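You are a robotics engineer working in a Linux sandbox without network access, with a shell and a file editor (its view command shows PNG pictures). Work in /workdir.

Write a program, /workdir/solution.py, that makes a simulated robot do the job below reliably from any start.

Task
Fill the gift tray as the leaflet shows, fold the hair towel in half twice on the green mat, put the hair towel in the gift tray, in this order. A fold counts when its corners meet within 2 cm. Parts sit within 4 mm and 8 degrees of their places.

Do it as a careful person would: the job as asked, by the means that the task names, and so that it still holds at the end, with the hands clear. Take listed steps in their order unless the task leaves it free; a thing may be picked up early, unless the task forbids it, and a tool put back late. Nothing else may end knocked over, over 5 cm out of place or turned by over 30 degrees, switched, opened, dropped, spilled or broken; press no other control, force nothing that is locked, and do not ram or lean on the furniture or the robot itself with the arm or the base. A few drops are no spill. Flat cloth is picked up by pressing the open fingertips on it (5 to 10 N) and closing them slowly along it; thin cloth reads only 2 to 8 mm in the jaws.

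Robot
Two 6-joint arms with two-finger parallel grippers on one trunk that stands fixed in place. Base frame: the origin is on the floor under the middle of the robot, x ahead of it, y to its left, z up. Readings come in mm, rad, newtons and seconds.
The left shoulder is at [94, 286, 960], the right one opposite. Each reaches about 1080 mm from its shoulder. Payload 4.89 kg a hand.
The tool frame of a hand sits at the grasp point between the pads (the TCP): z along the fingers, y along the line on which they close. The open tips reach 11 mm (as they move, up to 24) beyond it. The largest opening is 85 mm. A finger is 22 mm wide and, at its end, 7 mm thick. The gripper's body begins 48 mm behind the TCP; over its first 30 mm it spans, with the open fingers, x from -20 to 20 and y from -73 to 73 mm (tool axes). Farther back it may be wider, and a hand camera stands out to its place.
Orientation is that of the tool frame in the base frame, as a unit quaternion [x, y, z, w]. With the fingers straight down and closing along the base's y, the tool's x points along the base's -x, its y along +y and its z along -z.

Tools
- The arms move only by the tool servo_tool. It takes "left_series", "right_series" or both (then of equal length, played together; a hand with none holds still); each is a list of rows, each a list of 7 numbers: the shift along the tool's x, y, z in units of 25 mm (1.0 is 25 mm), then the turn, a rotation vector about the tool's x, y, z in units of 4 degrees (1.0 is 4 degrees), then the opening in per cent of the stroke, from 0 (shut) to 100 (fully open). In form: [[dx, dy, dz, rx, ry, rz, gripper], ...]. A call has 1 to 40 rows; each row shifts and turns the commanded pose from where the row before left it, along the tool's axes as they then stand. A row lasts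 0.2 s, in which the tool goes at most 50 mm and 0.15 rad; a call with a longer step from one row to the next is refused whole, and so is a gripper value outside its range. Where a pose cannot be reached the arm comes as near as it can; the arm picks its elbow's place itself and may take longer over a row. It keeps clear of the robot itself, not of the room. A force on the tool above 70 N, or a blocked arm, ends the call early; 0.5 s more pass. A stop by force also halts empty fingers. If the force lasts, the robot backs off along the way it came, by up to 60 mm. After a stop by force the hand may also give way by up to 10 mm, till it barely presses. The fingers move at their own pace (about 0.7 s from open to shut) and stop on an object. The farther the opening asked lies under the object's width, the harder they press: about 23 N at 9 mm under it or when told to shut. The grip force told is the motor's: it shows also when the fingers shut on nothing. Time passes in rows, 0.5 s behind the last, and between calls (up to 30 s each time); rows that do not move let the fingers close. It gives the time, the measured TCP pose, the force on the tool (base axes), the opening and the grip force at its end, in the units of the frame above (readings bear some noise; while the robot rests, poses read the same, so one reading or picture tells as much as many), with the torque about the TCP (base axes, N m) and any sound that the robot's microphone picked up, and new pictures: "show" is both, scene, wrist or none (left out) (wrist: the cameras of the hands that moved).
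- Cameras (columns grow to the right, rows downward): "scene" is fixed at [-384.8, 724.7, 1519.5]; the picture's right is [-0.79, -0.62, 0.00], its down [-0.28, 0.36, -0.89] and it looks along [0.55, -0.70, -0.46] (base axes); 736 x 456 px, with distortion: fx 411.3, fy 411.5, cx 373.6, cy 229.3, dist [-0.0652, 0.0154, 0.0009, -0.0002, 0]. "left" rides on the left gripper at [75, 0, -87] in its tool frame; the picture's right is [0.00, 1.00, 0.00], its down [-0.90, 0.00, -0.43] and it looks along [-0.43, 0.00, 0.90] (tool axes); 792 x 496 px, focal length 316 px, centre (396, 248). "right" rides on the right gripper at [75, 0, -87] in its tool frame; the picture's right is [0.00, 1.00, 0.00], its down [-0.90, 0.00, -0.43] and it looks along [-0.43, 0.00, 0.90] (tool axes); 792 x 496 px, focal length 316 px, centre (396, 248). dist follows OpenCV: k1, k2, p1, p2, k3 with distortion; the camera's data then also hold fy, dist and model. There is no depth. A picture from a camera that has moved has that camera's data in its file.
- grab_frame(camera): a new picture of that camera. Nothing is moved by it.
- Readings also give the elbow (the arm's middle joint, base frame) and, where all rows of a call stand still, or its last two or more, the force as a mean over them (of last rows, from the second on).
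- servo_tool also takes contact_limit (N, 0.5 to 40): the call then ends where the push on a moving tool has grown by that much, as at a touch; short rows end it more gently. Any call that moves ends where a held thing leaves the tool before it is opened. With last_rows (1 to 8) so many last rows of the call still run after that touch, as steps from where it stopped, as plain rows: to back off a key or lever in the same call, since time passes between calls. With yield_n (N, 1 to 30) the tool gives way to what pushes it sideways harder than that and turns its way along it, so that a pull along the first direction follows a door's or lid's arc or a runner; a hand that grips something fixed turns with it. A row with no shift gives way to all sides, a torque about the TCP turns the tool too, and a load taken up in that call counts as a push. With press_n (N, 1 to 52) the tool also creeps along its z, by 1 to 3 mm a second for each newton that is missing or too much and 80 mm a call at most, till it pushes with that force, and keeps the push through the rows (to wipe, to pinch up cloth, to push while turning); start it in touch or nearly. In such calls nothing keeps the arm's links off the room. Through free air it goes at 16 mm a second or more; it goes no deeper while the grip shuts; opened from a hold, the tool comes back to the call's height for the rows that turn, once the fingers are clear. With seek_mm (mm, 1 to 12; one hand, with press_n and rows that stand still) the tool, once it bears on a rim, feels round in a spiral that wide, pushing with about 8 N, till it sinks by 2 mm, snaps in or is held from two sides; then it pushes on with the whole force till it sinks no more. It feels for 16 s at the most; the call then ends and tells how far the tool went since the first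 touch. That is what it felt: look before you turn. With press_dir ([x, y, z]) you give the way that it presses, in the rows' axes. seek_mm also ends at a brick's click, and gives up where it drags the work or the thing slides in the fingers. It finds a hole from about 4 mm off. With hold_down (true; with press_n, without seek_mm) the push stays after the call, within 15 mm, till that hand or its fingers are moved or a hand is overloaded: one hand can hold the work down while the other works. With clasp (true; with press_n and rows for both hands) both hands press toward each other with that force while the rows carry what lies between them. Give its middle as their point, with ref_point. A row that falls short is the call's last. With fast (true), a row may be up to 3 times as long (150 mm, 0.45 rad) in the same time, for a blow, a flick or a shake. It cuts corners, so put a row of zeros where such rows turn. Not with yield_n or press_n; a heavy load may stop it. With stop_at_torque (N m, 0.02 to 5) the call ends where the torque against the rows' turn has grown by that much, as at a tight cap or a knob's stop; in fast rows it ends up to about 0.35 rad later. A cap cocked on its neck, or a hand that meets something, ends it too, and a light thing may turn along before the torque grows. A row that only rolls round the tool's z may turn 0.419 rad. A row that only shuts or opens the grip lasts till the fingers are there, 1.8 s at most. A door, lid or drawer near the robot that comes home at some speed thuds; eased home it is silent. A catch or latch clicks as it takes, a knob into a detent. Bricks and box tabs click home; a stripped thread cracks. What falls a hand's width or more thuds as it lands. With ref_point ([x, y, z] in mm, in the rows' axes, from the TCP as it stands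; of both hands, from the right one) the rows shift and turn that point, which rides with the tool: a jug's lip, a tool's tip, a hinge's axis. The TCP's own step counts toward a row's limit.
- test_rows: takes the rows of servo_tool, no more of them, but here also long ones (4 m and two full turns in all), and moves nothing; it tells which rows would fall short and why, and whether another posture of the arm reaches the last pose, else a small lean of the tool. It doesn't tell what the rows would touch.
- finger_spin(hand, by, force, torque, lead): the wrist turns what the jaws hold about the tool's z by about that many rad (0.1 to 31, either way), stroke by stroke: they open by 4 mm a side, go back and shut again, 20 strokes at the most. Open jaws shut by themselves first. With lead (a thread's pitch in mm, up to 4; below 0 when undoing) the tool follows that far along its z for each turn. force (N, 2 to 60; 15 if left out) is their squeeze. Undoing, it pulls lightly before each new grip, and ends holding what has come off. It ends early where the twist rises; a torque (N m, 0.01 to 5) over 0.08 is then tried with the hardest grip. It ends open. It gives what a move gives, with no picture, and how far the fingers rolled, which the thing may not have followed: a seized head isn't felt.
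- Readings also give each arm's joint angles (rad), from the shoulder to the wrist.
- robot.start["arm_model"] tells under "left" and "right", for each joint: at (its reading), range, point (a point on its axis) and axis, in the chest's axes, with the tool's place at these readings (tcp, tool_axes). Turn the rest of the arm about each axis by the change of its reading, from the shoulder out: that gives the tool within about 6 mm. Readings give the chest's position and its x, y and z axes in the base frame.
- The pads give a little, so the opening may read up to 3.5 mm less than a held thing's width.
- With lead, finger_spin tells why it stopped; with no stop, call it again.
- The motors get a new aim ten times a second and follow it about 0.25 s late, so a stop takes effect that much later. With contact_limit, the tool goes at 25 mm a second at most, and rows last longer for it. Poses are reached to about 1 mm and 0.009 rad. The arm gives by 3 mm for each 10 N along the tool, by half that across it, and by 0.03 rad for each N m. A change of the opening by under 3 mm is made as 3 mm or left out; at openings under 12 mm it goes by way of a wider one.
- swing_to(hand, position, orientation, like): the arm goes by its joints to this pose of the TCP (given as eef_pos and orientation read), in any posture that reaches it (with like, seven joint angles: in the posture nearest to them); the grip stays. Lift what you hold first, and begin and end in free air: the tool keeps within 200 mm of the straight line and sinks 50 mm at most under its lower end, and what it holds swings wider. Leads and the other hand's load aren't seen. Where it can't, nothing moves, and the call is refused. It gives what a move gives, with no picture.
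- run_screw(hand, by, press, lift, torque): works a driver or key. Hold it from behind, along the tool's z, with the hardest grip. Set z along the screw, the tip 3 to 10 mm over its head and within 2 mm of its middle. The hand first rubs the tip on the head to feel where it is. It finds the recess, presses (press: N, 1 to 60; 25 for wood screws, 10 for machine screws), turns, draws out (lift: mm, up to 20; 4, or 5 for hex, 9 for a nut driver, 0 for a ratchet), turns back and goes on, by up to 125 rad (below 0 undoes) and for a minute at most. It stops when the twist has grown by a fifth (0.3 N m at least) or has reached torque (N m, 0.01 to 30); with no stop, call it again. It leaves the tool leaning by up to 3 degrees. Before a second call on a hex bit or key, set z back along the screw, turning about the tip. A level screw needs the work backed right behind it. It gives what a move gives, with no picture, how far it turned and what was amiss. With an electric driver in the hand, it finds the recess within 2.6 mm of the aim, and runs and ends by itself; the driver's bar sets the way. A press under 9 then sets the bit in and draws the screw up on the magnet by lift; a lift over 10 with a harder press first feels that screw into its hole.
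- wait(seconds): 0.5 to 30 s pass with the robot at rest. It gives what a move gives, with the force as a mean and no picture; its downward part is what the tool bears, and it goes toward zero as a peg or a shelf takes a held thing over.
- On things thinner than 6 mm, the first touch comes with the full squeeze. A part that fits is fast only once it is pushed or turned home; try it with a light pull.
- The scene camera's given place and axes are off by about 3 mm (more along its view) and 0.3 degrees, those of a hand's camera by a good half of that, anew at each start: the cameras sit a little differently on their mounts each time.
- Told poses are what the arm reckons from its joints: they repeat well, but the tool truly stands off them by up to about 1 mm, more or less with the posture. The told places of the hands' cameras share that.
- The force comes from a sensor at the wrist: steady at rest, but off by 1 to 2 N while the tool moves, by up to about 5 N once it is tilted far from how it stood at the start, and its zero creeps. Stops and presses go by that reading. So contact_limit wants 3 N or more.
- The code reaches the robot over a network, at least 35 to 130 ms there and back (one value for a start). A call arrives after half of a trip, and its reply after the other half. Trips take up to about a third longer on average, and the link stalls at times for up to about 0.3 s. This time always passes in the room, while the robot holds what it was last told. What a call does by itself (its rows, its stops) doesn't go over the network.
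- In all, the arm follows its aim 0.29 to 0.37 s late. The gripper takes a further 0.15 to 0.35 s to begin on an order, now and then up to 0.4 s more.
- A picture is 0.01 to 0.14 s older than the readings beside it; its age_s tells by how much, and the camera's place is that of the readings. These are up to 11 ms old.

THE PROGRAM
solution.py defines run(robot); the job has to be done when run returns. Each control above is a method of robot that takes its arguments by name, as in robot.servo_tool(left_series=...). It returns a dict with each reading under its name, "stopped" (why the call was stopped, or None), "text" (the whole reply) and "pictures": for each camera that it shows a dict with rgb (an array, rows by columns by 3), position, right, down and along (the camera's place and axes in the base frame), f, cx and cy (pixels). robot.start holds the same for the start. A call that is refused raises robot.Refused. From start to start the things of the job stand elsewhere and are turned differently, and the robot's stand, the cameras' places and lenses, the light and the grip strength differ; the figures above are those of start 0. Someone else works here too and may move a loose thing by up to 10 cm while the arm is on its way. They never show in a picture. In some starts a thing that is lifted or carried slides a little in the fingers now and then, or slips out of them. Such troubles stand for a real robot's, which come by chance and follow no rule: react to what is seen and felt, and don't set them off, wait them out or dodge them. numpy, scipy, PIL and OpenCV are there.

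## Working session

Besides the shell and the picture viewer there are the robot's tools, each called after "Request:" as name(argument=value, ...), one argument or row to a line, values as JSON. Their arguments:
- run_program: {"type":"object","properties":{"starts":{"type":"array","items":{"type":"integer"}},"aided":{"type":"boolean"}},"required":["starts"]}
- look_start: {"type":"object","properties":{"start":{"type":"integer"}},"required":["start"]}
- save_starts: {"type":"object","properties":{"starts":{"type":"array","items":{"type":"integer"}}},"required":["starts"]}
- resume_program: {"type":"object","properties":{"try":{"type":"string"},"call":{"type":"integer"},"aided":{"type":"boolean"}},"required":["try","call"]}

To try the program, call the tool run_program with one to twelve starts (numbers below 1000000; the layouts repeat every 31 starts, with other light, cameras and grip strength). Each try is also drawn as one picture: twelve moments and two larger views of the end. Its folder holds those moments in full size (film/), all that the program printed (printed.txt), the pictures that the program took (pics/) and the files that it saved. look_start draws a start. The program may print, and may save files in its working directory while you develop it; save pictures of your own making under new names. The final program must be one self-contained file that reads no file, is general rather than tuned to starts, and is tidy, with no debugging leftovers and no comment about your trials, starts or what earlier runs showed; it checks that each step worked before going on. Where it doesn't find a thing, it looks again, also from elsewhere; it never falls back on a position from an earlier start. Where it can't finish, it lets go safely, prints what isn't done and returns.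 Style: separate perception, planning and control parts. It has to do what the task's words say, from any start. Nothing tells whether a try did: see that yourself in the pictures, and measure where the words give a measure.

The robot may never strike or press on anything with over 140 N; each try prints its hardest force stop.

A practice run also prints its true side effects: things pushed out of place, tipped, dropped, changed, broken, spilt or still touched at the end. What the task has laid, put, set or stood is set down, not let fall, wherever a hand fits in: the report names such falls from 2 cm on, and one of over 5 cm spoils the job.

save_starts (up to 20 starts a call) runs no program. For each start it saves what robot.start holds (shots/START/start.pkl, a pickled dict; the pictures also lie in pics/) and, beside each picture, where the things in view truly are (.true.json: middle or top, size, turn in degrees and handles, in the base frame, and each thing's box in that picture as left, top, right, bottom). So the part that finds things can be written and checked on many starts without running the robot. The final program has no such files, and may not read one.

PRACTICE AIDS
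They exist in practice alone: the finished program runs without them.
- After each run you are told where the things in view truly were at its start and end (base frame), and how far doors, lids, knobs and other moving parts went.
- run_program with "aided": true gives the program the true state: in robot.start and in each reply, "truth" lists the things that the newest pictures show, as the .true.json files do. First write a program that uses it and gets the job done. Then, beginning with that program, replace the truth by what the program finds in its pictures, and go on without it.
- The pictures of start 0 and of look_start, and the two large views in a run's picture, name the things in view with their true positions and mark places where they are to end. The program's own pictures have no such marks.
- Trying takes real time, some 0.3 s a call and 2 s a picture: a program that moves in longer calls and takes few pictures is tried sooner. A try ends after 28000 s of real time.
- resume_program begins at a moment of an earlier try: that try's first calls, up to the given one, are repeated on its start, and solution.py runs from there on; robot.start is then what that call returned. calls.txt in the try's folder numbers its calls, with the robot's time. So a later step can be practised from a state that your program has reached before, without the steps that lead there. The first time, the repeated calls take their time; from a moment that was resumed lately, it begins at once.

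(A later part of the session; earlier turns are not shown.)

```bash
cd /workdir; cat src/c_cloth.py src/d_plan.py
```

```text
def view_shift(first, second, around, size):
    """How far the table appears shifted in one view against another from the same place, or None."""
    step, reach = 0.5, 24

    def detail(view):
        level = np.log(view.plan(around, (size, size), MAT_TOP, step).rgb.mean(-1) + 4)
        return level - cv2.GaussianBlur(level, (0, 0), 4 / step)

    likeness = cv2.matchTemplate(detail(first), detail(second)[reach:-reach, reach:-reach], cv2.TM_CCOEFF_NORMED)
    rows, columns = np.array(np.unravel_index(likeness.argmax(), likeness.shape)) - reach
    return around.point(rows * step, columns * step) - around.o if likeness.max() > 0.4 else None


@dataclass
class Corner:
    """A pointed place of an outline, with the directions of its two edges."""
    tip: np.ndarray
    edges: np.ndarray
    angle: float

    @property
    def outward(self):
        return -unit(self.edges.sum(0))


@dataclass
class Sheet:
    """Cloth that lies as a rectangle; its corners are near right, far right, far left and near left."""
    corners: np.ndarray

    @property
    def frame(self):
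        a, b, c, d = self.corners
        return Frame(self.corners.mean(0), bearing(c + d - a - b) - np.pi / 2)

    @property
    def sides(self):
        """The widths at the right and left end, then the lengths of the near and far edge."""
        return np.linalg.norm(self.corners[[0, 3, 0, 1]] - self.corners[[1, 2, 3, 2]], axis=1)

    def corner(self, k):
        edges = [unit(self.corners[(k + step) % 4] - self.corners[k]) for step in (1, -1)]
        return Corner(self.corners[k], np.array(edges), np.pi / 2)

    def measures(self, size, slack):
        return bool((np.abs(self.sides - np.repeat(size, 2)) < np.repeat(slack, 2)).all())


class Cloth:
    """The towel's outline at a height, as all the given views agree on it."""

    STEP = 1.5

    def __init__(self, views, mat, z, allowed):
        plans = [view.plan(mat.moved(0, 100), (800, 1100), z, self.STEP) for view in views]
        places = plans[0].places()
        on_mat, allowed = mat.holds(places, np.array(MAT_SIZE) - 24), allowed(places)
        back = mat.local(places)[..., 0]
        on_table = (back > TABLE_EDGE + 3) & (back < LEAFLET_FOOT)
        seen = np.any([plan.seen for plan in plans], axis=0)
        mask = seen & np.all([self.towel_mask(plan, on_mat, on_table, allowed) | ~plan.seen for plan in plans], axis=0)
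        self.white = places[mask & np.any([self.white_mask(plan) for plan in plans], axis=0)]
        contours, _ = cv2.findContours(np.uint8(mask), cv2.RETR_EXTERNAL, cv2.CHAIN_APPROX_NONE)
        contour = max(contours, key=cv2.contourArea, default=np.zeros((1, 1, 2), np.int32))
        columns, rows = contour[:, 0].T
        self.area = cv2.contourArea(contour) * self.STEP ** 2
        self.found = self.area > 0.1 * TOWEL_WIDTH * TOWEL_LENGTH
        self.outline = plans[0].place(rows, columns)
        self.hidden = ndimage.binary_dilation(~seen, iterations=3)[rows, columns]
        self.centre = (self.outline.min(0) + self.outline.max(0)) / 2

    @staticmethod
    def white_mask(plan):
        colours = Colours(plan.rgb)
        bright = np.percentile(np.append(plan.rgb[plan.seen & colours.terry(), 0], 255), 60)
        return plan.seen & colours.pale() & (plan.rgb[..., 2] > 0.58 * bright)

    @classmethod
    def towel_mask(cls, plan, on_mat, on_table, allowed):
        """Yellow terry together with the white hem and stripe that are woven into it."""
        colours = Colours(plan.rgb)
        terry = colours.terry() | (on_mat & colours.wood() & (colours.yellow > 0.35))
        terry = ndimage.binary_opening(terry & plan.seen & allowed, iterations=2)
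        near = ndimage.distance_transform_edt(~terry) * cls.STEP < 14
        white = cls.white_mask(plan)
        broad = ndimage.binary_dilation(ndimage.binary_opening(white & ~on_mat, np.ones((15, 15))), iterations=3)
        white &= near & allowed & on_table & ~broad
        return ndimage.binary_opening(ndimage.binary_closing(terry | white, np.ones((5, 5))), np.ones((3, 3)))

    def tips(self):
        """The places where the outline comes to a point."""
        way = np.r_[0, np.cumsum(np.linalg.norm(np.diff(self.outline, axis=0), axis=1))]
        stations = np.arange(0, way[-1], 1.0)
        points = np.stack([np.interp(stations, way, values) for values in (*self.outline.T, self.hidden)], 1)
        line, hidden = ndimage.gaussian_filter1d(points[:, :2], 2, axis=0, mode="wrap"), points[:, 2]
        ahead, behind = (np.roll(line, shift, axis=0) - line for shift in (-36, 36))
        sense = np.sign(cv2.contourArea(np.float32(line), True))
        angles = sense * (np.arctan2(*behind.T[::-1]) - np.arctan2(*ahead.T[::-1])) % (2 * np.pi)
        pointed = (angles == ndimage.minimum_filter1d(angles, 51, mode="wrap")) & (angles < 140 * DEG)
        return [Corner(line[k], np.array([unit(ahead[k]), unit(behind[k])]), angles[k])
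                for k in np.flatnonzero(pointed & (hidden == 0))]

    def stripe_between(self, a, b):
        """How much of the white stripe shows where it would meet a long edge from a to b, from 0 to 1."""
        shares = [0.0]
        for shift, slant, side in itertools.product(range(-30, 31, 6), (-10, 0, 10), (-90, 90)):
            line = Frame((a + b) / 2 + shift * unit(b - a), bearing(b - a) + (side + slant) * DEG)
            along, across = line.local(self.white).T
            shares.append(len(np.unique(along[(np.abs(across) < 2.5) & (along > 10) & (along < 100)] // 5)) / 18)
        return max(shares)

    def sheet(self, away):
        """The rectangle that the cloth fills, its far edge toward a direction; None if it fills none."""
        centre, size, angle = cv2.minAreaRect(np.float32(self.outline))
        frame = Frame(np.array(centre, float), (angle + 90 * (size[0] > size[1])) * DEG).facing(away)
        half, corners = np.sort(size) / 2, []
        for signs in np.array([[-1, -1], [1, -1], [1, 1], [-1, 1]]):
            inset = half - frame.local(self.outline[~self.hidden]) * signs
            lines = []
            for across, along in (inset.T, inset.T[::-1]):
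                edge = (across < np.minimum(along, 35)) & (along > 18) & (along < 115)
                if edge.sum() < 25:
                    return None
                lines.append(np.polyfit(along[edge], across[edge], 1))
            (slope_u, inset_u), (slope_v, inset_v) = lines
            meeting = np.linalg.solve([[1, -slope_u], [-slope_v, 1]], [inset_u, inset_v])
            corners.append(frame.point(*(signs * (half - meeting))))
        corners = np.array(corners)
        rounded = max(np.linalg.norm(self.outline - corner, axis=1).min() for corner in corners)
        astray = max(abs(cv2.pointPolygonTest(np.float32(corners), point, True))
                     for point in self.outline[~self.hidden][::4].tolist())
        self.dbg = round(rounded), round(astray)
        return Sheet(corners) if rounded < 25 and astray < 24 else None


def stripe_showing(view, frame):
    """How many mm of the white stripe have come up over the second fold; the frame is the towel's open corner."""
    plan = view.plan(frame.moved(-40, 205), (64, 90), MAT_TOP + 18, 0.4)
    colours = Colours(plan.rgb)
    terry = plan.seen & colours.terry()
    red = np.median(np.append(plan.rgb[terry, 0], 255))
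    beside = (ndimage.distance_transform_edt(~terry) * plan.step < 10) & (colours.red > -0.1) & plan.seen
    width = float(np.percentile((np.clip((plan.rgb[..., 2] / red - 0.7) / 0.15, 0, 1) * beside).sum(1), 80) * plan.step)
    note(f' w{width:.1f}', end='')
    return width


# ================================================================ planning

ROW_TIME = 0.2
ROW_TURN = 0.14
SAFE = TABLE + 140


class Arm:
    """Closed-form kinematics of one arm in its elbow-up posture."""

    def __init__(self, model, chest):
        pts = np.array(model["point"], float) + chest
        axis = np.array(model["axis"], float)
        self.base = pts[0]
        self.limits = np.array(model["range"], float)[[0, 1, 3, 4, 5, 6]]
        self.mirror = -axis[0][2]
        side = axis[1]

        def in_plane(a, b):
            return length((b - a) - ((b - a) @ side) * side)

        self.upper = in_plane(pts[1], pts[3])
        self.fore = in_plane(pts[3], pts[4])
        self.shoulder_offset = (pts[1] - pts[0]) @ side
        self.wrist_offset = (pts[5] - pts[0]) @ side
        self.wrist = (pts[6] - pts[5]) @ axis[5] * self.mirror
        self.hand = (np.array(model["tcp"]) + chest - pts[5]) @ np.array(model["tool_axes"])[2]

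    def solve(self, pose):
        """Joint angles and link points for a pose, or None where it is out of reach."""
        z = pose.R[:, 2]
        centre = pose.p - self.hand * z
        radius = length((centre - self.base)[:2])
        if radius < 1.5 * abs(self.wrist_offset):
            return None
        azimuth = bearing(centre - self.base) - np.arcsin(self.wrist_offset / radius)
        ahead = at(heading(azimuth), 0.0)
        side = np.cross(UP, ahead)
        if abs(z @ side) > 0.95:
            return None
        neck = unit(np.cross(z, side))
        wrist = centre - self.wrist * neck - self.wrist_offset * side
        r, h = (wrist - self.base) @ ahead, wrist[2] - self.base[2]
        bend = (r * r + h * h - self.upper ** 2 - self.fore ** 2) / (2 * self.upper * self.fore)
        if abs(bend) > 1:
            return None
        bend = np.arccos(bend)
        lift = np.arctan2(r, h) - np.arctan2(self.fore * np.sin(bend), self.upper + self.fore * np.cos(bend))
        pitch = np.arctan2(neck[2], neck @ ahead)
        roll = np.arctan2(pose.R[:, 1] @ neck, -pose.R[:, 0] @ neck)
        joints = np.array([-self.mirror * azimuth, lift, bend, lift + bend + pitch,
                           np.arccos(-self.mirror * z @ side), -self.mirror * roll])
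        elbow = self.base + self.upper * (np.sin(lift) * ahead + np.cos(lift) * UP)
        return joints, dict(side=side, elbow=elbow, wrist=wrist, neck=neck, centre=centre)


class Room:
    """Tells which poses the arms reach clear of each other and of the leaflets and wall behind the mat."""

    RADII = np.array([42, 42, 42, 42, 42, 38, 25, 25, 12.0])
    GAP = 8.0
    SPARE = 4.0  # mm more that plans keep, so that small errors in carrying them out do no harm

    def __init__(self, start):
        self.arms = {h: Arm(start["arm_model"][h], np.array(start["chest position"])) for h in HANDS}
        self.mat = self.tray = None
        self.filled = False

    def body(self, hand, pose, spare=0.0):
        """Points along the forearm, wrist, gripper and camera, or None where the pose cannot be taken."""
        arm = self.arms[hand]
        joints, link = arm.solve(pose) or (None, None)
        if link is None or joints[2] < 0.17 + 0.04 * spare:
            return None
        if (np.abs(joints - arm.limits.mean(1)) + 0.05 + 0.01 * spare > np.ptp(arm.limits, axis=1) / 2).any():
            return None
        inward, nape = link["side"] * np.sign(arm.wrist_offset), link["centre"] - 100 * link["neck"]
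        z = pose.R[:, 2]
        tool = pose.p + np.array([[0, 0, -140], [0, 0, -70], [0, 30, -50], [0, -30, -50], [30, 0, -100],
                                  [75, 0, -95], [0, 0, -40], [0, 0, 10]]) @ pose.R.T
        ends = np.vstack([link["elbow"], link["wrist"], link["wrist"] - 35 * inward, link["wrist"] + 60 * inward,
                          link["wrist"], nape, nape - 35 * link["neck"], link["centre"],
                          link["centre"] - 35 * z, link["centre"] + 100 * z, tool]).reshape(-1, 2, 1, 3)
        points = ends[:, 0] + np.linspace(0, 1, 10)[:, None] * (ends[:, 1] - ends[:, 0])
        knuckles = pose.p[2] - 48 * z[2] - np.abs(pose.R[2, :2]) @ [20, 63]
        if tool[5, 2] < TABLE + 50 + spare or knuckles < TABLE + 2 + spare / 2:
            return None
        return None if (self.clearance(points) < self.RADII[:, None] - 4 + spare).any() else points

    def clearance(self, points):
        """How far points are from the leaflets, the wall and the bottles in the tray."""
        if self.mat is None:
            return np.inf
        back, height = self.mat.local(points)[..., 0], points[..., 2] - TABLE
        to_leaflet = np.maximum(0.87 * (LEAFLET_FOOT - back) + 0.49 * height, height - LEAFLET_HEIGHT)
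        gaps = [to_leaflet, WALL - back]
        if self.filled:
            beside = np.abs(self.tray.moved(WELL_ROW, PARTS[1].seat).local(points)) - [20, 78]
            gaps.append(np.linalg.norm(np.maximum(at(beside, height - 95), 0), axis=-1))
        return np.min(gaps, axis=0)

    def allows(self, poses, spare=0.0):
        bodies = [self.body(hand, pose, spare) for hand, pose in poses.items()]
        if any(body is None for body in bodies):
            return False
        if len(bodies) == 1:
            return True
        apart = np.linalg.norm(bodies[0][:, None, :, None] - bodies[1][None, :, None, :], axis=-1).min((2, 3))
        return bool((apart - self.RADII[:, None] - self.RADII).min() > self.GAP + spare)

    def allows_tracks(self, tracks, resting=None, spare=0.0):
        return all(self.allows({**(resting or {}), **dict(zip(tracks, poses))}, spare) for poses in zip(*tracks.values()))

    def allows_legs(self, *legs):
        """Whether hands can go through these sets of waypoints one after the other, with any other hand at rest."""
        ways = {h: [pose for leg in legs for pose in leg[h]] for h in legs[0]}
        resting = {h: self.rest(h) for h in HANDS if h not in ways}
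        return (self.allows_tracks(ways, resting, self.SPARE)
                and self.allows_tracks(make_tracks(ways, 240.0), resting, self.SPARE))

    def has_footing(self, grip):
        """Whether half-open fingers at a grip stand on the table, and off the tray."""
        fingers = grip.p + np.array(list(itertools.product((-12, 12), (-37, 37), (-8, 20)))) @ grip.R.T
        return not self.tray.holds(fingers, np.add(TRAY_SIZE, 6)).any() and self.mat.local(fingers)[:, 0].min() > TABLE_EDGE - 10

    def way(self, hand, start, goal):
        """Waypoints over the table that one hand can follow, turning the long way round if need be; or None."""
        rest = self.rest(hand)
        middle = start.toward(goal, 0.5).p
        turned = [Pose(p, tool_axes(side * np.pi / 2)) for p in (middle, rest.p) for side in (1, -1)]
        for stops in ([], [rest], *([pose] for pose in turned), *([a, b] for a, b in itertools.permutations([rest, *turned[2:]], 2))):
            way = overhead_way(start, *stops, goal)
            if self.allows_tracks(make_tracks({hand: way}, 240.0)):
                return way
        return None

    def route(self, starts, goals):
        """Tracks that bring hands to their goals: at once or one after the other; or None."""
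        ways = {h: self.way(h, starts[h], goal) for h, goal in goals.items()}
        if None in ways.values():
            return None
        options = [ways] + [{**ways, h: [starts[h]] * len(ways[other_hand(h)]) + ways[h]} for h in HANDS if len(ways) > 1]
        for option in options:
            tracks = make_tracks(option, 240.0)
            if self.allows_tracks(tracks, starts):
                return tracks
        return None

    def nearest(self, xy, hands=HANDS):
        return sorted(hands, key=lambda h: length(self.arms[h].base[:2] - xy))

    def outward(self, hand, xy):
        """The direction in which an arm reaches for a place."""
        return unit(xy - self.arms[hand].base[:2])

    def rest(self, hand):
        """A pose out of the other hand's way."""
        poses = [Pose(np.array([480.0, SIDE[hand] * y, TABLE + 340]), tool_axes(0.0)) for y in (460, 380, 300, 220)]
        return next((pose for pose in poses if self.allows({hand: pose}, 3 * self.SPARE)), poses[-1])


def make_tracks(ways, speed, eased=False):
    """One pose a row through each hand's waypoints, in step; `eased` starts and stops gently."""
    legs = max(len(way) for way in ways.values()) - 1
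    ways = {h: list(way) + [way[-1]] * (legs + 1 - len(way)) for h, way in ways.items()}
    rows = np.array([max(max(length(w[k + 1].p - w[k].p) / (speed * ROW_TIME), w[k].angle_to(w[k + 1]) / ROW_TURN)
                         for w in ways.values()) for k in range(legs)])
    if eased:
        pace = np.convolve(np.ones(max(1, int(np.ceil(rows.sum())))), np.hanning(6)[1:-1])
        times = np.cumsum(pace) / pace.sum() * rows.sum()
    else:
        rows = np.ceil(rows - 1e-3)
        times = np.arange(max(1, rows.sum())) + 1
    stations = np.interp(times, np.r_[0, np.cumsum(rows + 1e-9)], np.arange(legs + 1))
    stations = [(min(int(s), legs - 1), s) for s in stations]
    return {h: [way[k].toward(way[k + 1], s - k) for k, s in stations] for h, way in ways.items()}


def overhead_way(start, *goals):
    """Up, across above everything that stands on the table, and down."""
    return [start] + [pose.raised(max(pose.p[2], SAFE)) for pose in (start, *goals)] + [goals[-1]]


def viewpoint(target, height, yaw, toward, slant, lead):
    """The pose whose camera sees a point from a height, slanting `toward` it and `lead` off the fingers' line."""
    axes = swing(toward, slant) @ tool_axes(yaw, -lead)
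    return Pose(at(target - toward * height * np.tan(slant), TABLE + height) - axes @ CAMERA, axes)


def finger_room(xy, yaw, opening, obstacles):
    """How far the open fingers at a place stay from the other parts."""
    gaps = [25.0]
    for u, v in np.abs(Frame(xy, yaw).local(np.reshape(obstacles, (-1, 2)))):
        gaps.append(np.hypot(max(u - 12, 0), max(v - opening / 2 - 22, 0)) - BOTTLE_RADIUS)
    return min(gaps)


def low_way(start, goal, bottles, gap):
    """The shortest way with one bend between two places that keeps a gap to the standing bottles, or None."""
    bottles = np.reshape(bottles, (-1, 2))
    gaps = np.minimum(gap, np.linalg.norm(bottles - start, axis=1) - 1)
    bends = (start + goal) / 2 + np.array(list(itertools.product(range(-120, 121, 20), repeat=2)))
    for bend in sorted(bends, key=lambda xy: length(xy - start) ** 2 + length(xy - goal) ** 2):
        points = np.vstack([np.linspace(start, bend, 30), np.linspace(bend, goal, 30)])
        if (np.linalg.norm(points[:, None] - bottles, axis=-1) > gaps).all():
            return [start, bend, goal]
    return None


def elbow_room(room, hand, pose, bottles):
    """How far a hand stays, but for its fingertips, from the table, the tray's walls and the standing bottles."""
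    points = room.body(hand, pose)[:-1]
    poles = np.maximum(np.linalg.norm(points[:, :, None, :2] - np.reshape(bottles, (-1, 2)), axis=-1) - BOTTLE_RADIUS, 0)
    to_bottles = np.hypot(poles.min(-1, initial=np.inf), np.maximum(points[..., 2] - TRAY_FLOOR - BOTTLE_HEIGHT, 0))
    to_walls = np.minimum(np.abs((np.abs(room.tray.local(points)) - np.array(TRAY_SIZE) / 2).max(-1)),
                          np.abs(room.tray.local(points)[..., 0] - DIVIDER))
    to_tray = np.hypot(to_walls, np.maximum(points[..., 2] - TRAY_RIM, 0))
    return float((np.min([to_bottles, to_tray, points[..., 2] - TABLE], axis=0) - room.RADII[:-1, None]).min())


def plan_retrieval(room, part, lying, bottles):
    """A hand, the width it spans, its grip on a fallen part, and the pose in which it stands that in the bay; or None.

    Where the hand has no room to lean so far, it lays the part down in the bay, top toward the arm, for a second go.
    """
    top, k = lying.R[:, 2], 1 if part.hue is not None else int(abs(lying.R[2, 0]) > 0.5)
    across, width = unit(at(lying.R[:2, k], 0.0)), part.width if part.hue is not None else SOAP_SIZE[k]
    levelling = turn(np.cross(UP, top), np.arcsin(top[2])) if top[2] < 0.9 else np.eye(3)
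    bay, plans = room.tray.point(BAY, 0), []
    for hand, lean, about, stands in itertools.product(HANDS, range(-60, 61, 6), (90, -90), (True, False)):
        axes = turn(across, lean * DEG) @ tool_axes(bearing(across) + about * DEG)
        grip = Pose(lying.p + max(finger_depth(axes, 0) - 12, 0) * UP, axes)
        righting, height = (lying.R.T, part.height / 2) if stands else (levelling, 20.0)
        final_lean = np.arccos(np.clip(-righting[2] @ axes[:, 2], -1, 1)) / DEG
        if final_lean > 64 or not room.allows({hand: grip}, room.SPARE):
            continue
        free = elbow_room(room, hand, grip, bottles)
        for spin in range(0, 360, 30) if free > -8 else ():
            move = turn(UP, spin * DEG) @ righting
            down = Pose(at(bay, TRAY_FLOOR + height) + move @ (grip.p - lying.p), move @ axes)
            if room.allows({hand: down}, room.SPARE) and elbow_room(room, hand, down, bottles) > 0:
                detour = 0 if stands else 24 + 10 * (move @ top)[:2] @ room.outward(hand, bay)
                plans.append(((abs(lean) + final_lean) / 20 + grip.angle_to(down) + detour - 2 * min(free, 8), hand, grip, down))
    for _, hand, grip, down in sorted(plans, key=lambda plan: plan[0]):
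        if room.allows_legs({hand: [grip.raised(SAFE), grip, grip.raised(SAFE), down.raised(SAFE), down]}):
            note(f' [{hand[0]} lean {np.degrees(np.arccos(-grip.R[2, 2])):.0f}>{np.degrees(np.arccos(-down.R[2, 2])):.0f} free {elbow_room(room, hand, grip, bottles):.0f}]', end='')
            return hand, width, grip, down
    return None
```

```bash
cd /workdir; cat src/d_plan2.py src/e_control.py
```

```text
# Openings in mm with which a pinch takes the top layer of two, a single layer, and both layers of two.
NIP, PINCH, GRASP = 24.0, 47.0, 52.0


def finger_depth(axes, opening):
    """How far the lowest corner of the fingertips is under the grasp point."""
    return float(np.abs(axes[2]) @ [11, opening / 2 + 7, FINGER_TIP])


def fingertips(xy, height, axes, opening=4.0):
    """The pose that has the fingertips over a point, their lowest corner at a height above the table."""
    return Pose(at(xy - FINGER_TIP * axes[:2, 2], TABLE + height + finger_depth(axes, opening)), axes)


def drawn_back(pose, distance, rise):
    """A pose that is higher and farther back from where the leaning fingers point."""
    return pose.shifted(at(-distance * unit(pose.R[:2, 2]), rise))


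def pressed(grip):
    """The lowest pose to which a hand may go when it feels for the cloth."""
    return grip.raised(MAT_TOP + finger_depth(grip.R, PINCH) - 6)


def descents(grips):
    return {h: [grip.raised(SAFE), pressed(grip)] for h, grip in grips.items()}


def plan_place(mat):
    """The place for the open towel: across the robot, on the mat, and as near to the middle of the reach as it can be.

    Where that is across the mat as well, it lies between the table's front edge and the leaflet.
    """
    square = mat if abs(wrap(mat.yaw)) < 55 * DEG else mat.moved(16, 0).facing([1.0, 0.0], np.pi / 2)
    extent = np.abs(mat.facing(square.u, np.pi / 2).local(mat.corners(MAT_SIZE))).max(0)
    slack = np.maximum(extent - [TOWEL_WIDTH / 2, TOWEL_LENGTH / 2 + 6], 0)
    return square.moved(*np.clip(square.local([793.0, 0.0]), -slack, [slack[0], 0]))


@dataclass
class Spreading:
    """A hand's part in lifting the towel by two corners and trailing it on to a place, away (1) or back (-1)."""
    hand: str
    grip: Pose
    axes: np.ndarray
    place: Frame
    sense: float

    def way(self, half):
        """Where the towel is stretched, where the trailing starts, and the trailing itself."""
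        profile = [(-50 * self.sense, 320), (-176, 252), (-150, 236), (-94, 198), (88, 25), (114, 10)]
        return [fingertips(self.place.point(self.sense * u, SIDE[self.hand] * half), height, self.axes)
                for u, height in profile]

    def legs(self, half):
        """The whole way, from above the grip, for hands that start twice `half` apart."""
        above = self.grip.raised(SAFE)
        return [above, pressed(self.grip), above, *self.way(half)[:2], self.way(half)[0], *self.way(195)]


def corner_pairs(cloth, place, held, missed):
    """Pairs of the outline's tips, left one first, those likeliest to span an uppermost long edge first."""
    def doubt(pair):
        left, right = pair
        blunt = sum(max(corner.angle / DEG - 105, 0) for corner in pair)
        again = sum(length(left.tip - a) < 90 and length(right.tip - b) < 90 for a, b in held[-3:])
        misses = sum(length(corner.tip - xy) < 50 for corner in pair for xy in missed)
        striped = max(cloth.stripe_between(left.tip, right.tip) - 0.4, 0) / 0.6
        return (abs(length(left.tip - right.tip) - TOWEL_LENGTH) + 2.5 * blunt + 100 * misses
                - 90 * striped + again * (200 - 150 * striped))

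    pairs = itertools.combinations(sorted(cloth.tips(), key=lambda corner: -place.local(corner.tip)[1]), 2)
    return sorted(((left, right) for left, right in pairs if length(left.tip - right.tip) > 150), key=doubt)


def spreadings(room, place, sense, hand, corner, partner):
    """A hand's workable ways to take a corner, the best first: upright and shutting along the edge to be held."""
    along, across = sorted(corner.edges, key=lambda edge: -edge @ (partner.tip - corner.tip))
    inward = unit(along + unit(along + across) * (1.3 if corner.angle > 70 * DEG else 9))
    spots = corner.tip + np.outer([31, 42, 55, 70], inward)
    spot = spots[np.argmax(room.mat.local(spots)[:, 0] > TABLE_EDGE + 16)]
    lining_up = wrap(place.yaw - SIDE[hand] * np.pi / 2 - bearing(along))
    half = min(length(corner.tip - partner.tip) / 2 - 28, 160)
    failures = collections.Counter()
    turns = itertools.product((0, 20, -20, 45, -45, 70, -70, 90), (0, 14, -14, 26, -26, 38, -38, -48), (0, 180))
    for twist, tilt, about in sorted(turns, key=lambda t: abs(t[0]) + abs(t[1]) + t[2] / 20):
        yaw = bearing(along) + (SIDE[hand] * 90 + twist + about) * DEG
        grip = fingertips(spot, 2, tool_axes(yaw, tilt * DEG), PINCH)
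        if not (failures[twist, about] < 2 and room.has_footing(grip)
                and room.allows_tracks(descents({hand: grip}), spare=room.SPARE)):
            continue
        for lean, aside in itertools.product((20, 32, 44, 54), (0, 25, -25, 55, 80)):
            axes = swing(heading(place.yaw + SIDE[hand] * aside * DEG), lean * DEG) @ tool_axes(yaw + lining_up)
            spreading = Spreading(hand, grip, axes, place, sense)
            if room.allows_legs({hand: spreading.legs(half)}):
                yield spreading
                break
        else:
            failures[twist, about] += 1


def plan_opening(room, place, pairs):
    """Both hands' parts for the first pair of corners that can be lifted, and half their distance at the start.

    The held edge is laid down on the side where it was picked up, or else it would stay turned over as a flap.
    """
    for left, right in pairs:
        side = np.sign(leftward(right.tip - left.tip) @ (left.outward + right.outward))
        for sense in (side, -side):
            options = [itertools.islice(spreadings(room, place, sense, *choice), 5)
                       for choice in (("left", left, right), ("right", right, left))]
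            for both in itertools.product(*options):
                half = min(length(both[0].grip.p - both[1].grip.p) / 2, 160)
                if room.allows_legs({spreading.hand: spreading.legs(half) for spreading in both}):
                    return both, half
    return None


def lengthwise_ways(room, sheet, strip, hand):
    """A hand's workable ways from the middle of a short edge up, and down again to leave a strip; the easiest first."""
    start = sheet.frame.facing(unit(strip.u - [0.5, 0]) if abs(strip.u @ sheet.frame.u) < 0.5 else strip.u)
    across, along = start.local((sheet.corners[2:] if hand == "left" else sheet.corners[:2]).mean(0))
    side = np.sign(along)
    slack = side * np.clip((TOWEL_LENGTH - sheet.sides[2:].mean()) / 2, 0, 6)
    swivel, top = wrap(strip.yaw - start.yaw), strip.point(114, 0)
    turning = [(Frame(start.o + share * (top - start.o), start.yaw + share * swivel), 170, 16 + 9 * share, 0)
               for share in np.arange(0, 1, 12 * DEG / abs(swivel))] if abs(swivel) > DEG else []
    laying = [(strip.moved(u, 0), height, roll, 0) for u, height, roll in
              ((114, 148, 25), (65, 121, 30), (28, 86, 38), (-34, 23, 48), (-54, 5.5, 50))]
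    path = [(start, 7, 0, 1), (start.moved(5, 0), 97, 14, 0.45), *turning, *laying]
    options = itertools.product((1.0, 0.8, 0.6, 0.4), range(-32, 25, 8), range(-40, 41, 8), (0, 180))
    for awkward, share, first, last, about in sorted(
            (60 * (1 - share) + abs(first - 5) + abs(last - first) / 4 + abs(last - 5) / 2 + about / 60, share, first, last, about)
            for share, first, last, about in options):
        def pose(frame, height, roll, skew):
            yaw = frame.yaw + (skew * 18 - side * 90) * DEG
            tilt = np.interp(roll, (14, 25 if turning else 38), (first, last)) * DEG
            axes = swing(frame.u, share * roll * DEG) @ swing(heading(yaw), tilt) @ tool_axes(yaw + about * DEG)
            return fingertips(frame.point(across + 5.5 - 6 * share, along - 28 * side + slack * (roll > 0)), height, axes)

        if all(room.allows({hand: pose(*path[k])}, room.SPARE) for k in (0, -1, -5)):
            way = [pose(*stage) for stage in path]
            if room.has_footing(way[0]) and room.allows_legs(descents({hand: way[0]}), {hand: way + [drawn_back(way[-1], 45, 84)]}):
                yield awkward, way, (share, first, last, about)


def strip_places(room, sheet):
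    """Where the towel may be laid when folded once, on the mat and with its left end toward the tray; the best first."""
    if sheet.frame.u @ room.mat.u > 0.7:
        strips = [sheet.frame.moved(u, v) for u in range(-65, 86, 25) for v in (0, -26 - room.mat.local(sheet.frame.o)[1])]
    else:
        strips = [room.mat.moved(u, v) for u in range(49, 98, 16) for v in (20, 28, 36)]
    places = []
    for strip in strips:
        corners = strip.corners((TOWEL_WIDTH / 2 + 16, TOWEL_LENGTH + 6))
        sequel = room.mat.holds(strip.o, np.subtract(MAT_SIZE, TOWEL_WIDTH / 2 + 4)) and plan_crosswise_fold(room, Sheet(corners))
        if sequel:
            places.append((2 * sequel.awkward + abs(room.tray.local(strip.o)[0] - BAY) / 8 + abs(sheet.frame.local(strip.o)[1]) / 20, strip))
    return sorted(places, key=lambda place: place[0])


def plan_lengthwise_fold(room, sheet):
    """Both hands' ways and the frame of the strip that they leave, or None."""
    best = (np.inf, None)
    for trouble, strip in strip_places(room, sheet)[:12]:
        options = [itertools.islice(lengthwise_ways(room, sheet, strip, hand), 3) for hand in HANDS]
        for left, right in itertools.product(*options) if trouble < best[0] else []:
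            ways, awkward = {"left": left[1], "right": right[1]}, trouble + left[0] + right[0]
            if awkward < best[0] and room.allows_legs(descents({h: way[0] for h, way in ways.items()}), ways):
                best = (awkward, (ways, strip)); dbg = (*room.mat.local(strip.o).round().astype(int).tolist(), round(wrap(strip.yaw - sheet.frame.yaw) / DEG), left[2], right[2])
    if best[1]: note(' F1', str(dbg).replace(' ', ''), end='')
    return best[1]


@dataclass
class Carry:
    """A hand's grip near the strip's left end and its arc to near the right one, whose outer corner is the frame's."""
    hand: str
    frame: Frame
    grip: Pose
    arc: list
    roll: float
    awkward: float

    PULL, STEP, SHORT = 40.0, 5.0, 100.0

    def hop(self, distance):
        """The arc's last part over again, that much further on; pulled along low, the whole towel would slide."""
        return [pose.shifted(at(-distance * self.frame.v, 0.0)) for pose in self.arc[-4:]]

    def further(self, distance, rise=0.0):
        """The pose on from the arc's end; where the reach ends, the fingers lean ever more the way they go."""
        end = self.arc[-1]
        axes = swing(-self.frame.v, self.roll * DEG * min(distance / self.SHORT, 1)) @ end.R
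        return fingertips(end.p[:2] + FINGER_TIP * end.R[:2, 2] - distance * self.frame.v, 34 + rise, axes, 10)


def plan_crosswise_fold(room, strip):
    """The least awkward way to carry one end of the strip over to the other, or None."""
    left, right = strip.corners[2], strip.corners[1]
    frame = Frame(right, bearing(left - right) - np.pi / 2)
    options = itertools.product((0, 12, -12, 22, 32), (0, 12, 22, 32), (0, 12, 24, 34))
    options = sorted((abs(first) + abs(last - first) + roll / 3, first, last, roll) for first, last, roll in options)
    for (awkward, first, last, roll), hand, about in itertools.product(options, room.nearest(strip.frame.o), (0, np.pi)):
        def tips(v, height, tilt, opening):
            return fingertips(frame.point(-34, v), height, swing(frame.u, tilt * DEG) @ tool_axes(frame.yaw + about), opening)

        grip, end = tips(length(left - right) - 38.5, 11, first, GRASP), tips(Carry.SHORT, 34, last, 10)
        arc = [grip.toward(end, (1 - np.cos(a)) / 2).shifted(90 * np.sin(a) * UP) for a in np.linspace(0, np.pi, 13)[1:]]
        carry = Carry(hand, frame, grip, arc, roll, awkward)
        away = [carry.further(Carry.SHORT), carry.further(Carry.SHORT + 8, 40), carry.further(Carry.SHORT + 8, 100)]
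        if (room.has_footing(grip) and room.allows_tracks({hand: [pressed(grip), *away]})
                and room.allows_legs(descents({hand: grip}), {hand: arc + away})):
            note_f2[:] = [hand[0], first, last, roll, round(about)]
            return carry
    return None


def plan_sweep(room, frame):
    """A hand and the way on which its spread fingertips brush just over the folded towel, out to its open end."""
    for tilt, hand, side in itertools.product((0, -15, 15, -30, 30), room.nearest(frame.o), (1, -1)):
        axes = swing(frame.v, tilt * DEG) @ tool_axes(frame.yaw + side * np.pi / 2)
        way = [fingertips(frame.point(-58, v), height, axes) for v, height in ((140, 60), (140, 30), (85, 30), (40, 38), (-5, 38), (-5, 90))]
        if room.allows_legs({hand: [way[0].raised(SAFE), *way]}):
            return hand, way
    return None


def spatula(yaw, roll, tilt=0.0):
    """Fingers that shut along a heading and point back along it by `roll`, so that one lies under the other."""
    return swing(heading(yaw), -roll * DEG) @ tool_axes(yaw - np.pi / 2, tilt * DEG)


def towing(spine, tray, first, tilt, roll):
    """Ways that tow the folded towel by its spine: up to the tray's side, over its wall, down in the bay, and away."""
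    gate = tray.point(BAY, -185)
    run = length(gate - spine.o)
    handles = [spine.o, spine.point(0, 0.1 * run), gate - 0.4 * run * tray.v + 0.12 * ((gate - spine.o) @ tray.u) * tray.u, gate]
    approach, tail = [], spine.point(0, -120)
    for share in np.linspace(0, 1, 11)[1:]:
        head = np.array([(1 - share) ** 3, 3 * share * (1 - share) ** 2, 3 * share ** 2 * (1 - share), share ** 3]) @ handles
        tail = head - 120 * unit(head - tail)
        rise = max(0.0, 2 * share - 1)
        approach.append(Pose(at(head, TABLE + 50 + 45 * rise),
                             spatula(bearing(head - tail), 45 * (1 - rise), np.interp(share, (0, 0.5), (first, tilt)))))
    along = tray.yaw + np.pi / 2
    over = [Pose(at(tray.point(BAY, v), TABLE + 95), spatula(along, 0, tilt)) for v in (-100, 100)]
    down, *out = (Pose(at(tray.point(BAY, v), TRAY_FLOOR + height), spatula(along, roll, tilt / 2))
                  for v, height in ((88, 38), (103, 68), (113, 135)))
    return approach, over, [down], out


def plan_stowing(room, packet, tray):
    """A hand, its pose just before the folded towel's spine, and the ways that tow it into the bay."""
    spine = Frame(packet.corners[2:].mean(0), packet.frame.yaw)
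    for roll, first, tilt, hand in itertools.product((35, 30, 25, 20), (0, 10, 16), (0, 10, 20, 30), HANDS):
        ready = Pose(at(spine.point(0, 20), MAT_TOP + 42), spatula(spine.yaw + np.pi / 2, 45, first))
        ways = towing(spine, tray, first, tilt, roll)
        taking = [ready.shifted(at(-v * spine.v, -z)) for v, z in ((0, 16), (39, 23))]
        if room.allows_legs({hand: [ready.raised(SAFE), *taking]}, *({hand: way} for way in ways)):
            note(f' tow {hand[0]}{first},{tilt},{roll}', end='')
            return hand, ready, ways
    return None


def plan_slide(room, start, goal):
    """A hand, and the poses between which its spread fingers push the cloth from one frame to another."""
    for tilt, hand, about in itertools.product((0, 15, 30), room.nearest((start.o + goal.o) / 2), (0, 180)):
        axes = tool_axes(start.yaw + about * DEG, (-1) ** (about > 0) * tilt * DEG)
        first = Pose(at(start.o, TABLE + 75), axes)
        last = Pose(at(goal.o, TABLE + 75), turn(UP, wrap(goal.yaw - start.yaw)) @ axes)
        if room.allows_legs(descents({hand: first}), {hand: [pressed(last), last.raised(SAFE)]}):
            return hand, first, last
    raise Setback("the towel is out of reach")


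def plan_laying_back(room, hand, start, place):
    """A way on which one hand trails the towel that hangs from it on to the mat; failing that, straight down."""
    end, facing = SIDE[hand], bearing(-start.R[:, 0])
    for lean, turned in itertools.product((0, 20, 35, 50), (0, 45, -45, 90, -90, 180)):
        axes = swing(room.outward(hand, place.o), lean * DEG) @ tool_axes(facing + turned * DEG)
        way = [start.raised(max(start.p[2], TABLE + 300)),
               fingertips(place.point(-90, 30 * end), 300, axes), fingertips(place.point(110, 30 * end), 25, axes)]
        for way in (way, way[1:]):
            if room.allows_tracks(make_tracks({hand: [start, *way]}, 240.0), {other_hand(hand): room.rest(other_hand(hand))}):
                return way
    return [start.raised(TABLE + 70)]


# ================================================================= control

class Hands:
    """Turns poses in the base frame into servo rows and keeps the latest readings."""

    GIVE = 0.3  # mm that the arm yields along the tool for each newton

    def __init__(self, robot, room):
        self.robot, self.room = robot, room
        self.reply = robot.start
        self.aim = {h: self.pose(h) for h in HANDS}
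        self.jaws = {h: min(self.opening(h), STROKE) for h in HANDS}
        self.camera_error = {h: np.zeros(3) for h in HANDS}
        self.gains = {}

    def pose(self, hand):
        return Pose(np.array(self.reply[hand + "_eef_pos"], float),
                    Rotation.from_quat(self.reply[hand + "_orientation"]).as_matrix())

    def opening(self, hand):
        return float(self.reply[hand + "_opening"])

    def force(self, hand):
        return np.array(self.reply[hand + "_wrist_force"], float)

    def view(self, hand):
        picture = grab(self, hand)["pictures"][hand]
        settings = picture, self.opening(hand), self.pose(hand).R @ self.camera_error[hand]
        if self.gains.get(hand) is None and self.room.mat is not None:
            self.gains[hand] = white_balance(View(*settings), self.room.mat)
        return View(*settings, self.gains.get(hand))

    def rows(self, hand, poses, openings):
        rows, now = [], self.aim[hand]
        for pose, opening in zip(poses, openings):
            shift = now.R.T @ (pose.p - now.p) / 25.0
            spin = Rotation.from_matrix(now.R.T @ pose.R).as_rotvec(degrees=True) / 4.0
            rows.append([float(v) for v in (*shift, *spin, np.clip(opening / STROKE * 100, 0, 100))])
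            now = pose
        return rows

    def play(self, tracks, jaws=None, **options):
        """Run the tracks, with one opening or one for each row in `jaws`; False if they were stopped."""
        if not self.room.allows_tracks(tracks, self.aim):
            note_fail(self, tracks)
            raise Setback("the arms cannot take that way")
        count = len(next(iter(tracks.values())))
        jaws = {h: np.broadcast_to((jaws or {}).get(h, self.jaws[h]), count) for h in tracks}
        for first in range(0, count, 40):
            part = slice(first, first + 40)
            series = {h + "_series": self.rows(h, tracks[h][part], jaws[h][part]) for h in tracks}
            self.reply = self.robot.servo_tool(**series, **options)
            for hand in tracks:
                aim, now = tracks[hand][part][-1], self.pose(hand)
                if "press_n" in options:
                    aim = now.shifted(-self.GIVE * options["press_n"] * UP)
                elif self.reply["stopped"] or length(aim.p - now.p) > 2.5 or aim.angle_to(now) > 0.02:
                    aim = now
                self.aim[hand], self.jaws[hand] = aim, float(jaws[hand][part][-1])
            if self.reply["stopped"]:
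                note_stop(self, options)
                return False
        return True

    def tracks(self, ways, speed, eased=False):
        return make_tracks({h: [self.aim[h], *way] for h, way in ways.items()}, speed, eased)

    def move(self, ways, speed=240.0, jaws=None, eased=False, **options):
        """Go through each hand's waypoints; anything that stops the hands on the way is a setback."""
        if not self.play(self.tracks(ways, speed, eased), jaws, **options):
            raise Setback(self.reply["stopped"])

    def feel(self, hand, goal, limit, speed=25.0):
        """Go toward a pose till the hand meets something; True if it did."""
        return not self.play(self.tracks({hand: [goal]}, speed), contact_limit=limit)

    def set_jaws(self, openings, rows=1, rest=2):
        """Change the openings over so many rows, with the hands at rest."""
        jaws = {h: np.r_[np.linspace(self.jaws[h], v, rows + 1)[1:], [v] * rest] for h, v in openings.items()}
        return self.play({h: [self.aim[h]] * (rows + rest) for h in openings}, jaws)

    def travel(self, choices, jaws=None):
        """Go to the first of the given sets of goals that can be reached, with any other hand out of the way."""
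        room = self.room
        rests = {h: room.rest(h) for h in HANDS}
        idle = {h: rest for h, rest in rests.items() if length(self.aim[h].p - rest.p) > 5}
        for goals in choices:
            if not room.allows({**rests, **goals}, room.SPARE / 2):
                continue
            legs = [room.route(self.aim, {**idle, **goals})]
            if None in legs:
                legs = [room.route(self.aim, rests), room.route(rests, goals)]
            if None not in legs:
                if not all(self.play(tracks, jaws) for tracks in legs):
                    raise Setback(self.reply["stopped"])
                return goals
        raise Setback("no way to get there")

    def rise(self, hand):
        """Rise from the table, drawing the arm in where it is at the end of its reach."""
        now = self.aim[hand]
        for rise in (SAFE - now.p[2]) * UP - np.outer([0, 30, 60], at(self.room.outward(hand, now.p[:2]), 0.0)):
            tracks = self.tracks({hand: [now.shifted(rise)]}, 100)
            if rise[2] > 0 and self.room.allows_tracks(tracks, self.aim):
                self.play(tracks)
                break

    def withdraw(self, hand):
        """Rise and, where there is a way, go to rest."""
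        self.rise(hand)
        tracks = self.room.route(self.aim, {hand: self.room.rest(hand)})
        if tracks:
            self.play(tracks)

    def look(self, target, height, yaws, hands=HANDS, slants=(0, 10, 20, 30, 40), lead=12.0, jaws=None):
        """A view of a point on the table, as straight from above as the arms allow."""
        choices = [{h: viewpoint(target, height, yaw, toward, slant * DEG, lead * DEG)}
                   for slant in slants for h in self.room.nearest(target, hands) for yaw in yaws
                   for toward in (heading(yaw), self.room.outward(h, target))]
        hand, = self.travel(choices, jaws)
        return self.view(hand)

    def look_around(self, target, height):
        """Views of a point on the table that slant in from three sides."""
        sights = [(h, bearing(self.room.outward(h, target)) + yaw * DEG, lean * DEG)
                  for lean in (0, 15, 30) for h in self.room.nearest(target) for yaw in (0, 180, 45, -45)]
        for hand, yaw, lean in sights:
            ways = np.tan(lean) * self.room.outward(hand, target) + 0.3 * heading(yaw + np.array([120, 0, -120]) * DEG).T
            poses = [viewpoint(target, height, yaw, unit(way), np.arctan(length(way)), 0.0) for way in ways]
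            if self.room.allows_legs({hand: poses}):
                return [self.view(*self.travel([{hand: pose}], {hand: 0.0})) for pose in poses]
        return []

    def calibrate(self, hand, spot, height):
        """Find the camera's offset on its mount: it changes sides when the hand turns round under it."""
        ahead = bearing(spot - self.room.arms[hand].base[:2])
        views, axes = [], []
        for side in (1, -1):
            yaws = ahead + side * np.array([90, 70, 110]) * DEG
            views.append(self.look(spot, height, yaws, [hand], slants=[0], lead=0.0))
            axes.append(self.pose(hand).R[:2, :2])
        shift = view_shift(*views, Frame(spot, ahead), 0.4 * height)
        if shift is not None:
            self.camera_error[hand][:2] += np.linalg.solve(axes[0] - axes[1], shift)

    def pinch(self, hand, lean):
        """Press the open fingers on the cloth and shut them, the one toward `lean` staying put; True if they hold."""
        start, opening = self.aim[hand], self.jaws[hand]
        jaws = np.r_[np.linspace(opening, 0, 11)[1:], 0, 0]
        shut = opening - np.maximum(np.r_[opening, jaws[:-1]], 10)
        self.play({hand: [start.shifted(at(lean, 0.0) * gone / 2) for gone in shut]}, {hand: jaws},
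                  press_n=7, press_dir=[float(v) for v in -start.R[2]])
        return self.holds_cloth(hand) and self.opening(hand) > 2.8

    def holds_cloth(self, hand):
        return self.jaws[hand] == 0 and 1.2 < self.opening(hand) < 19
```

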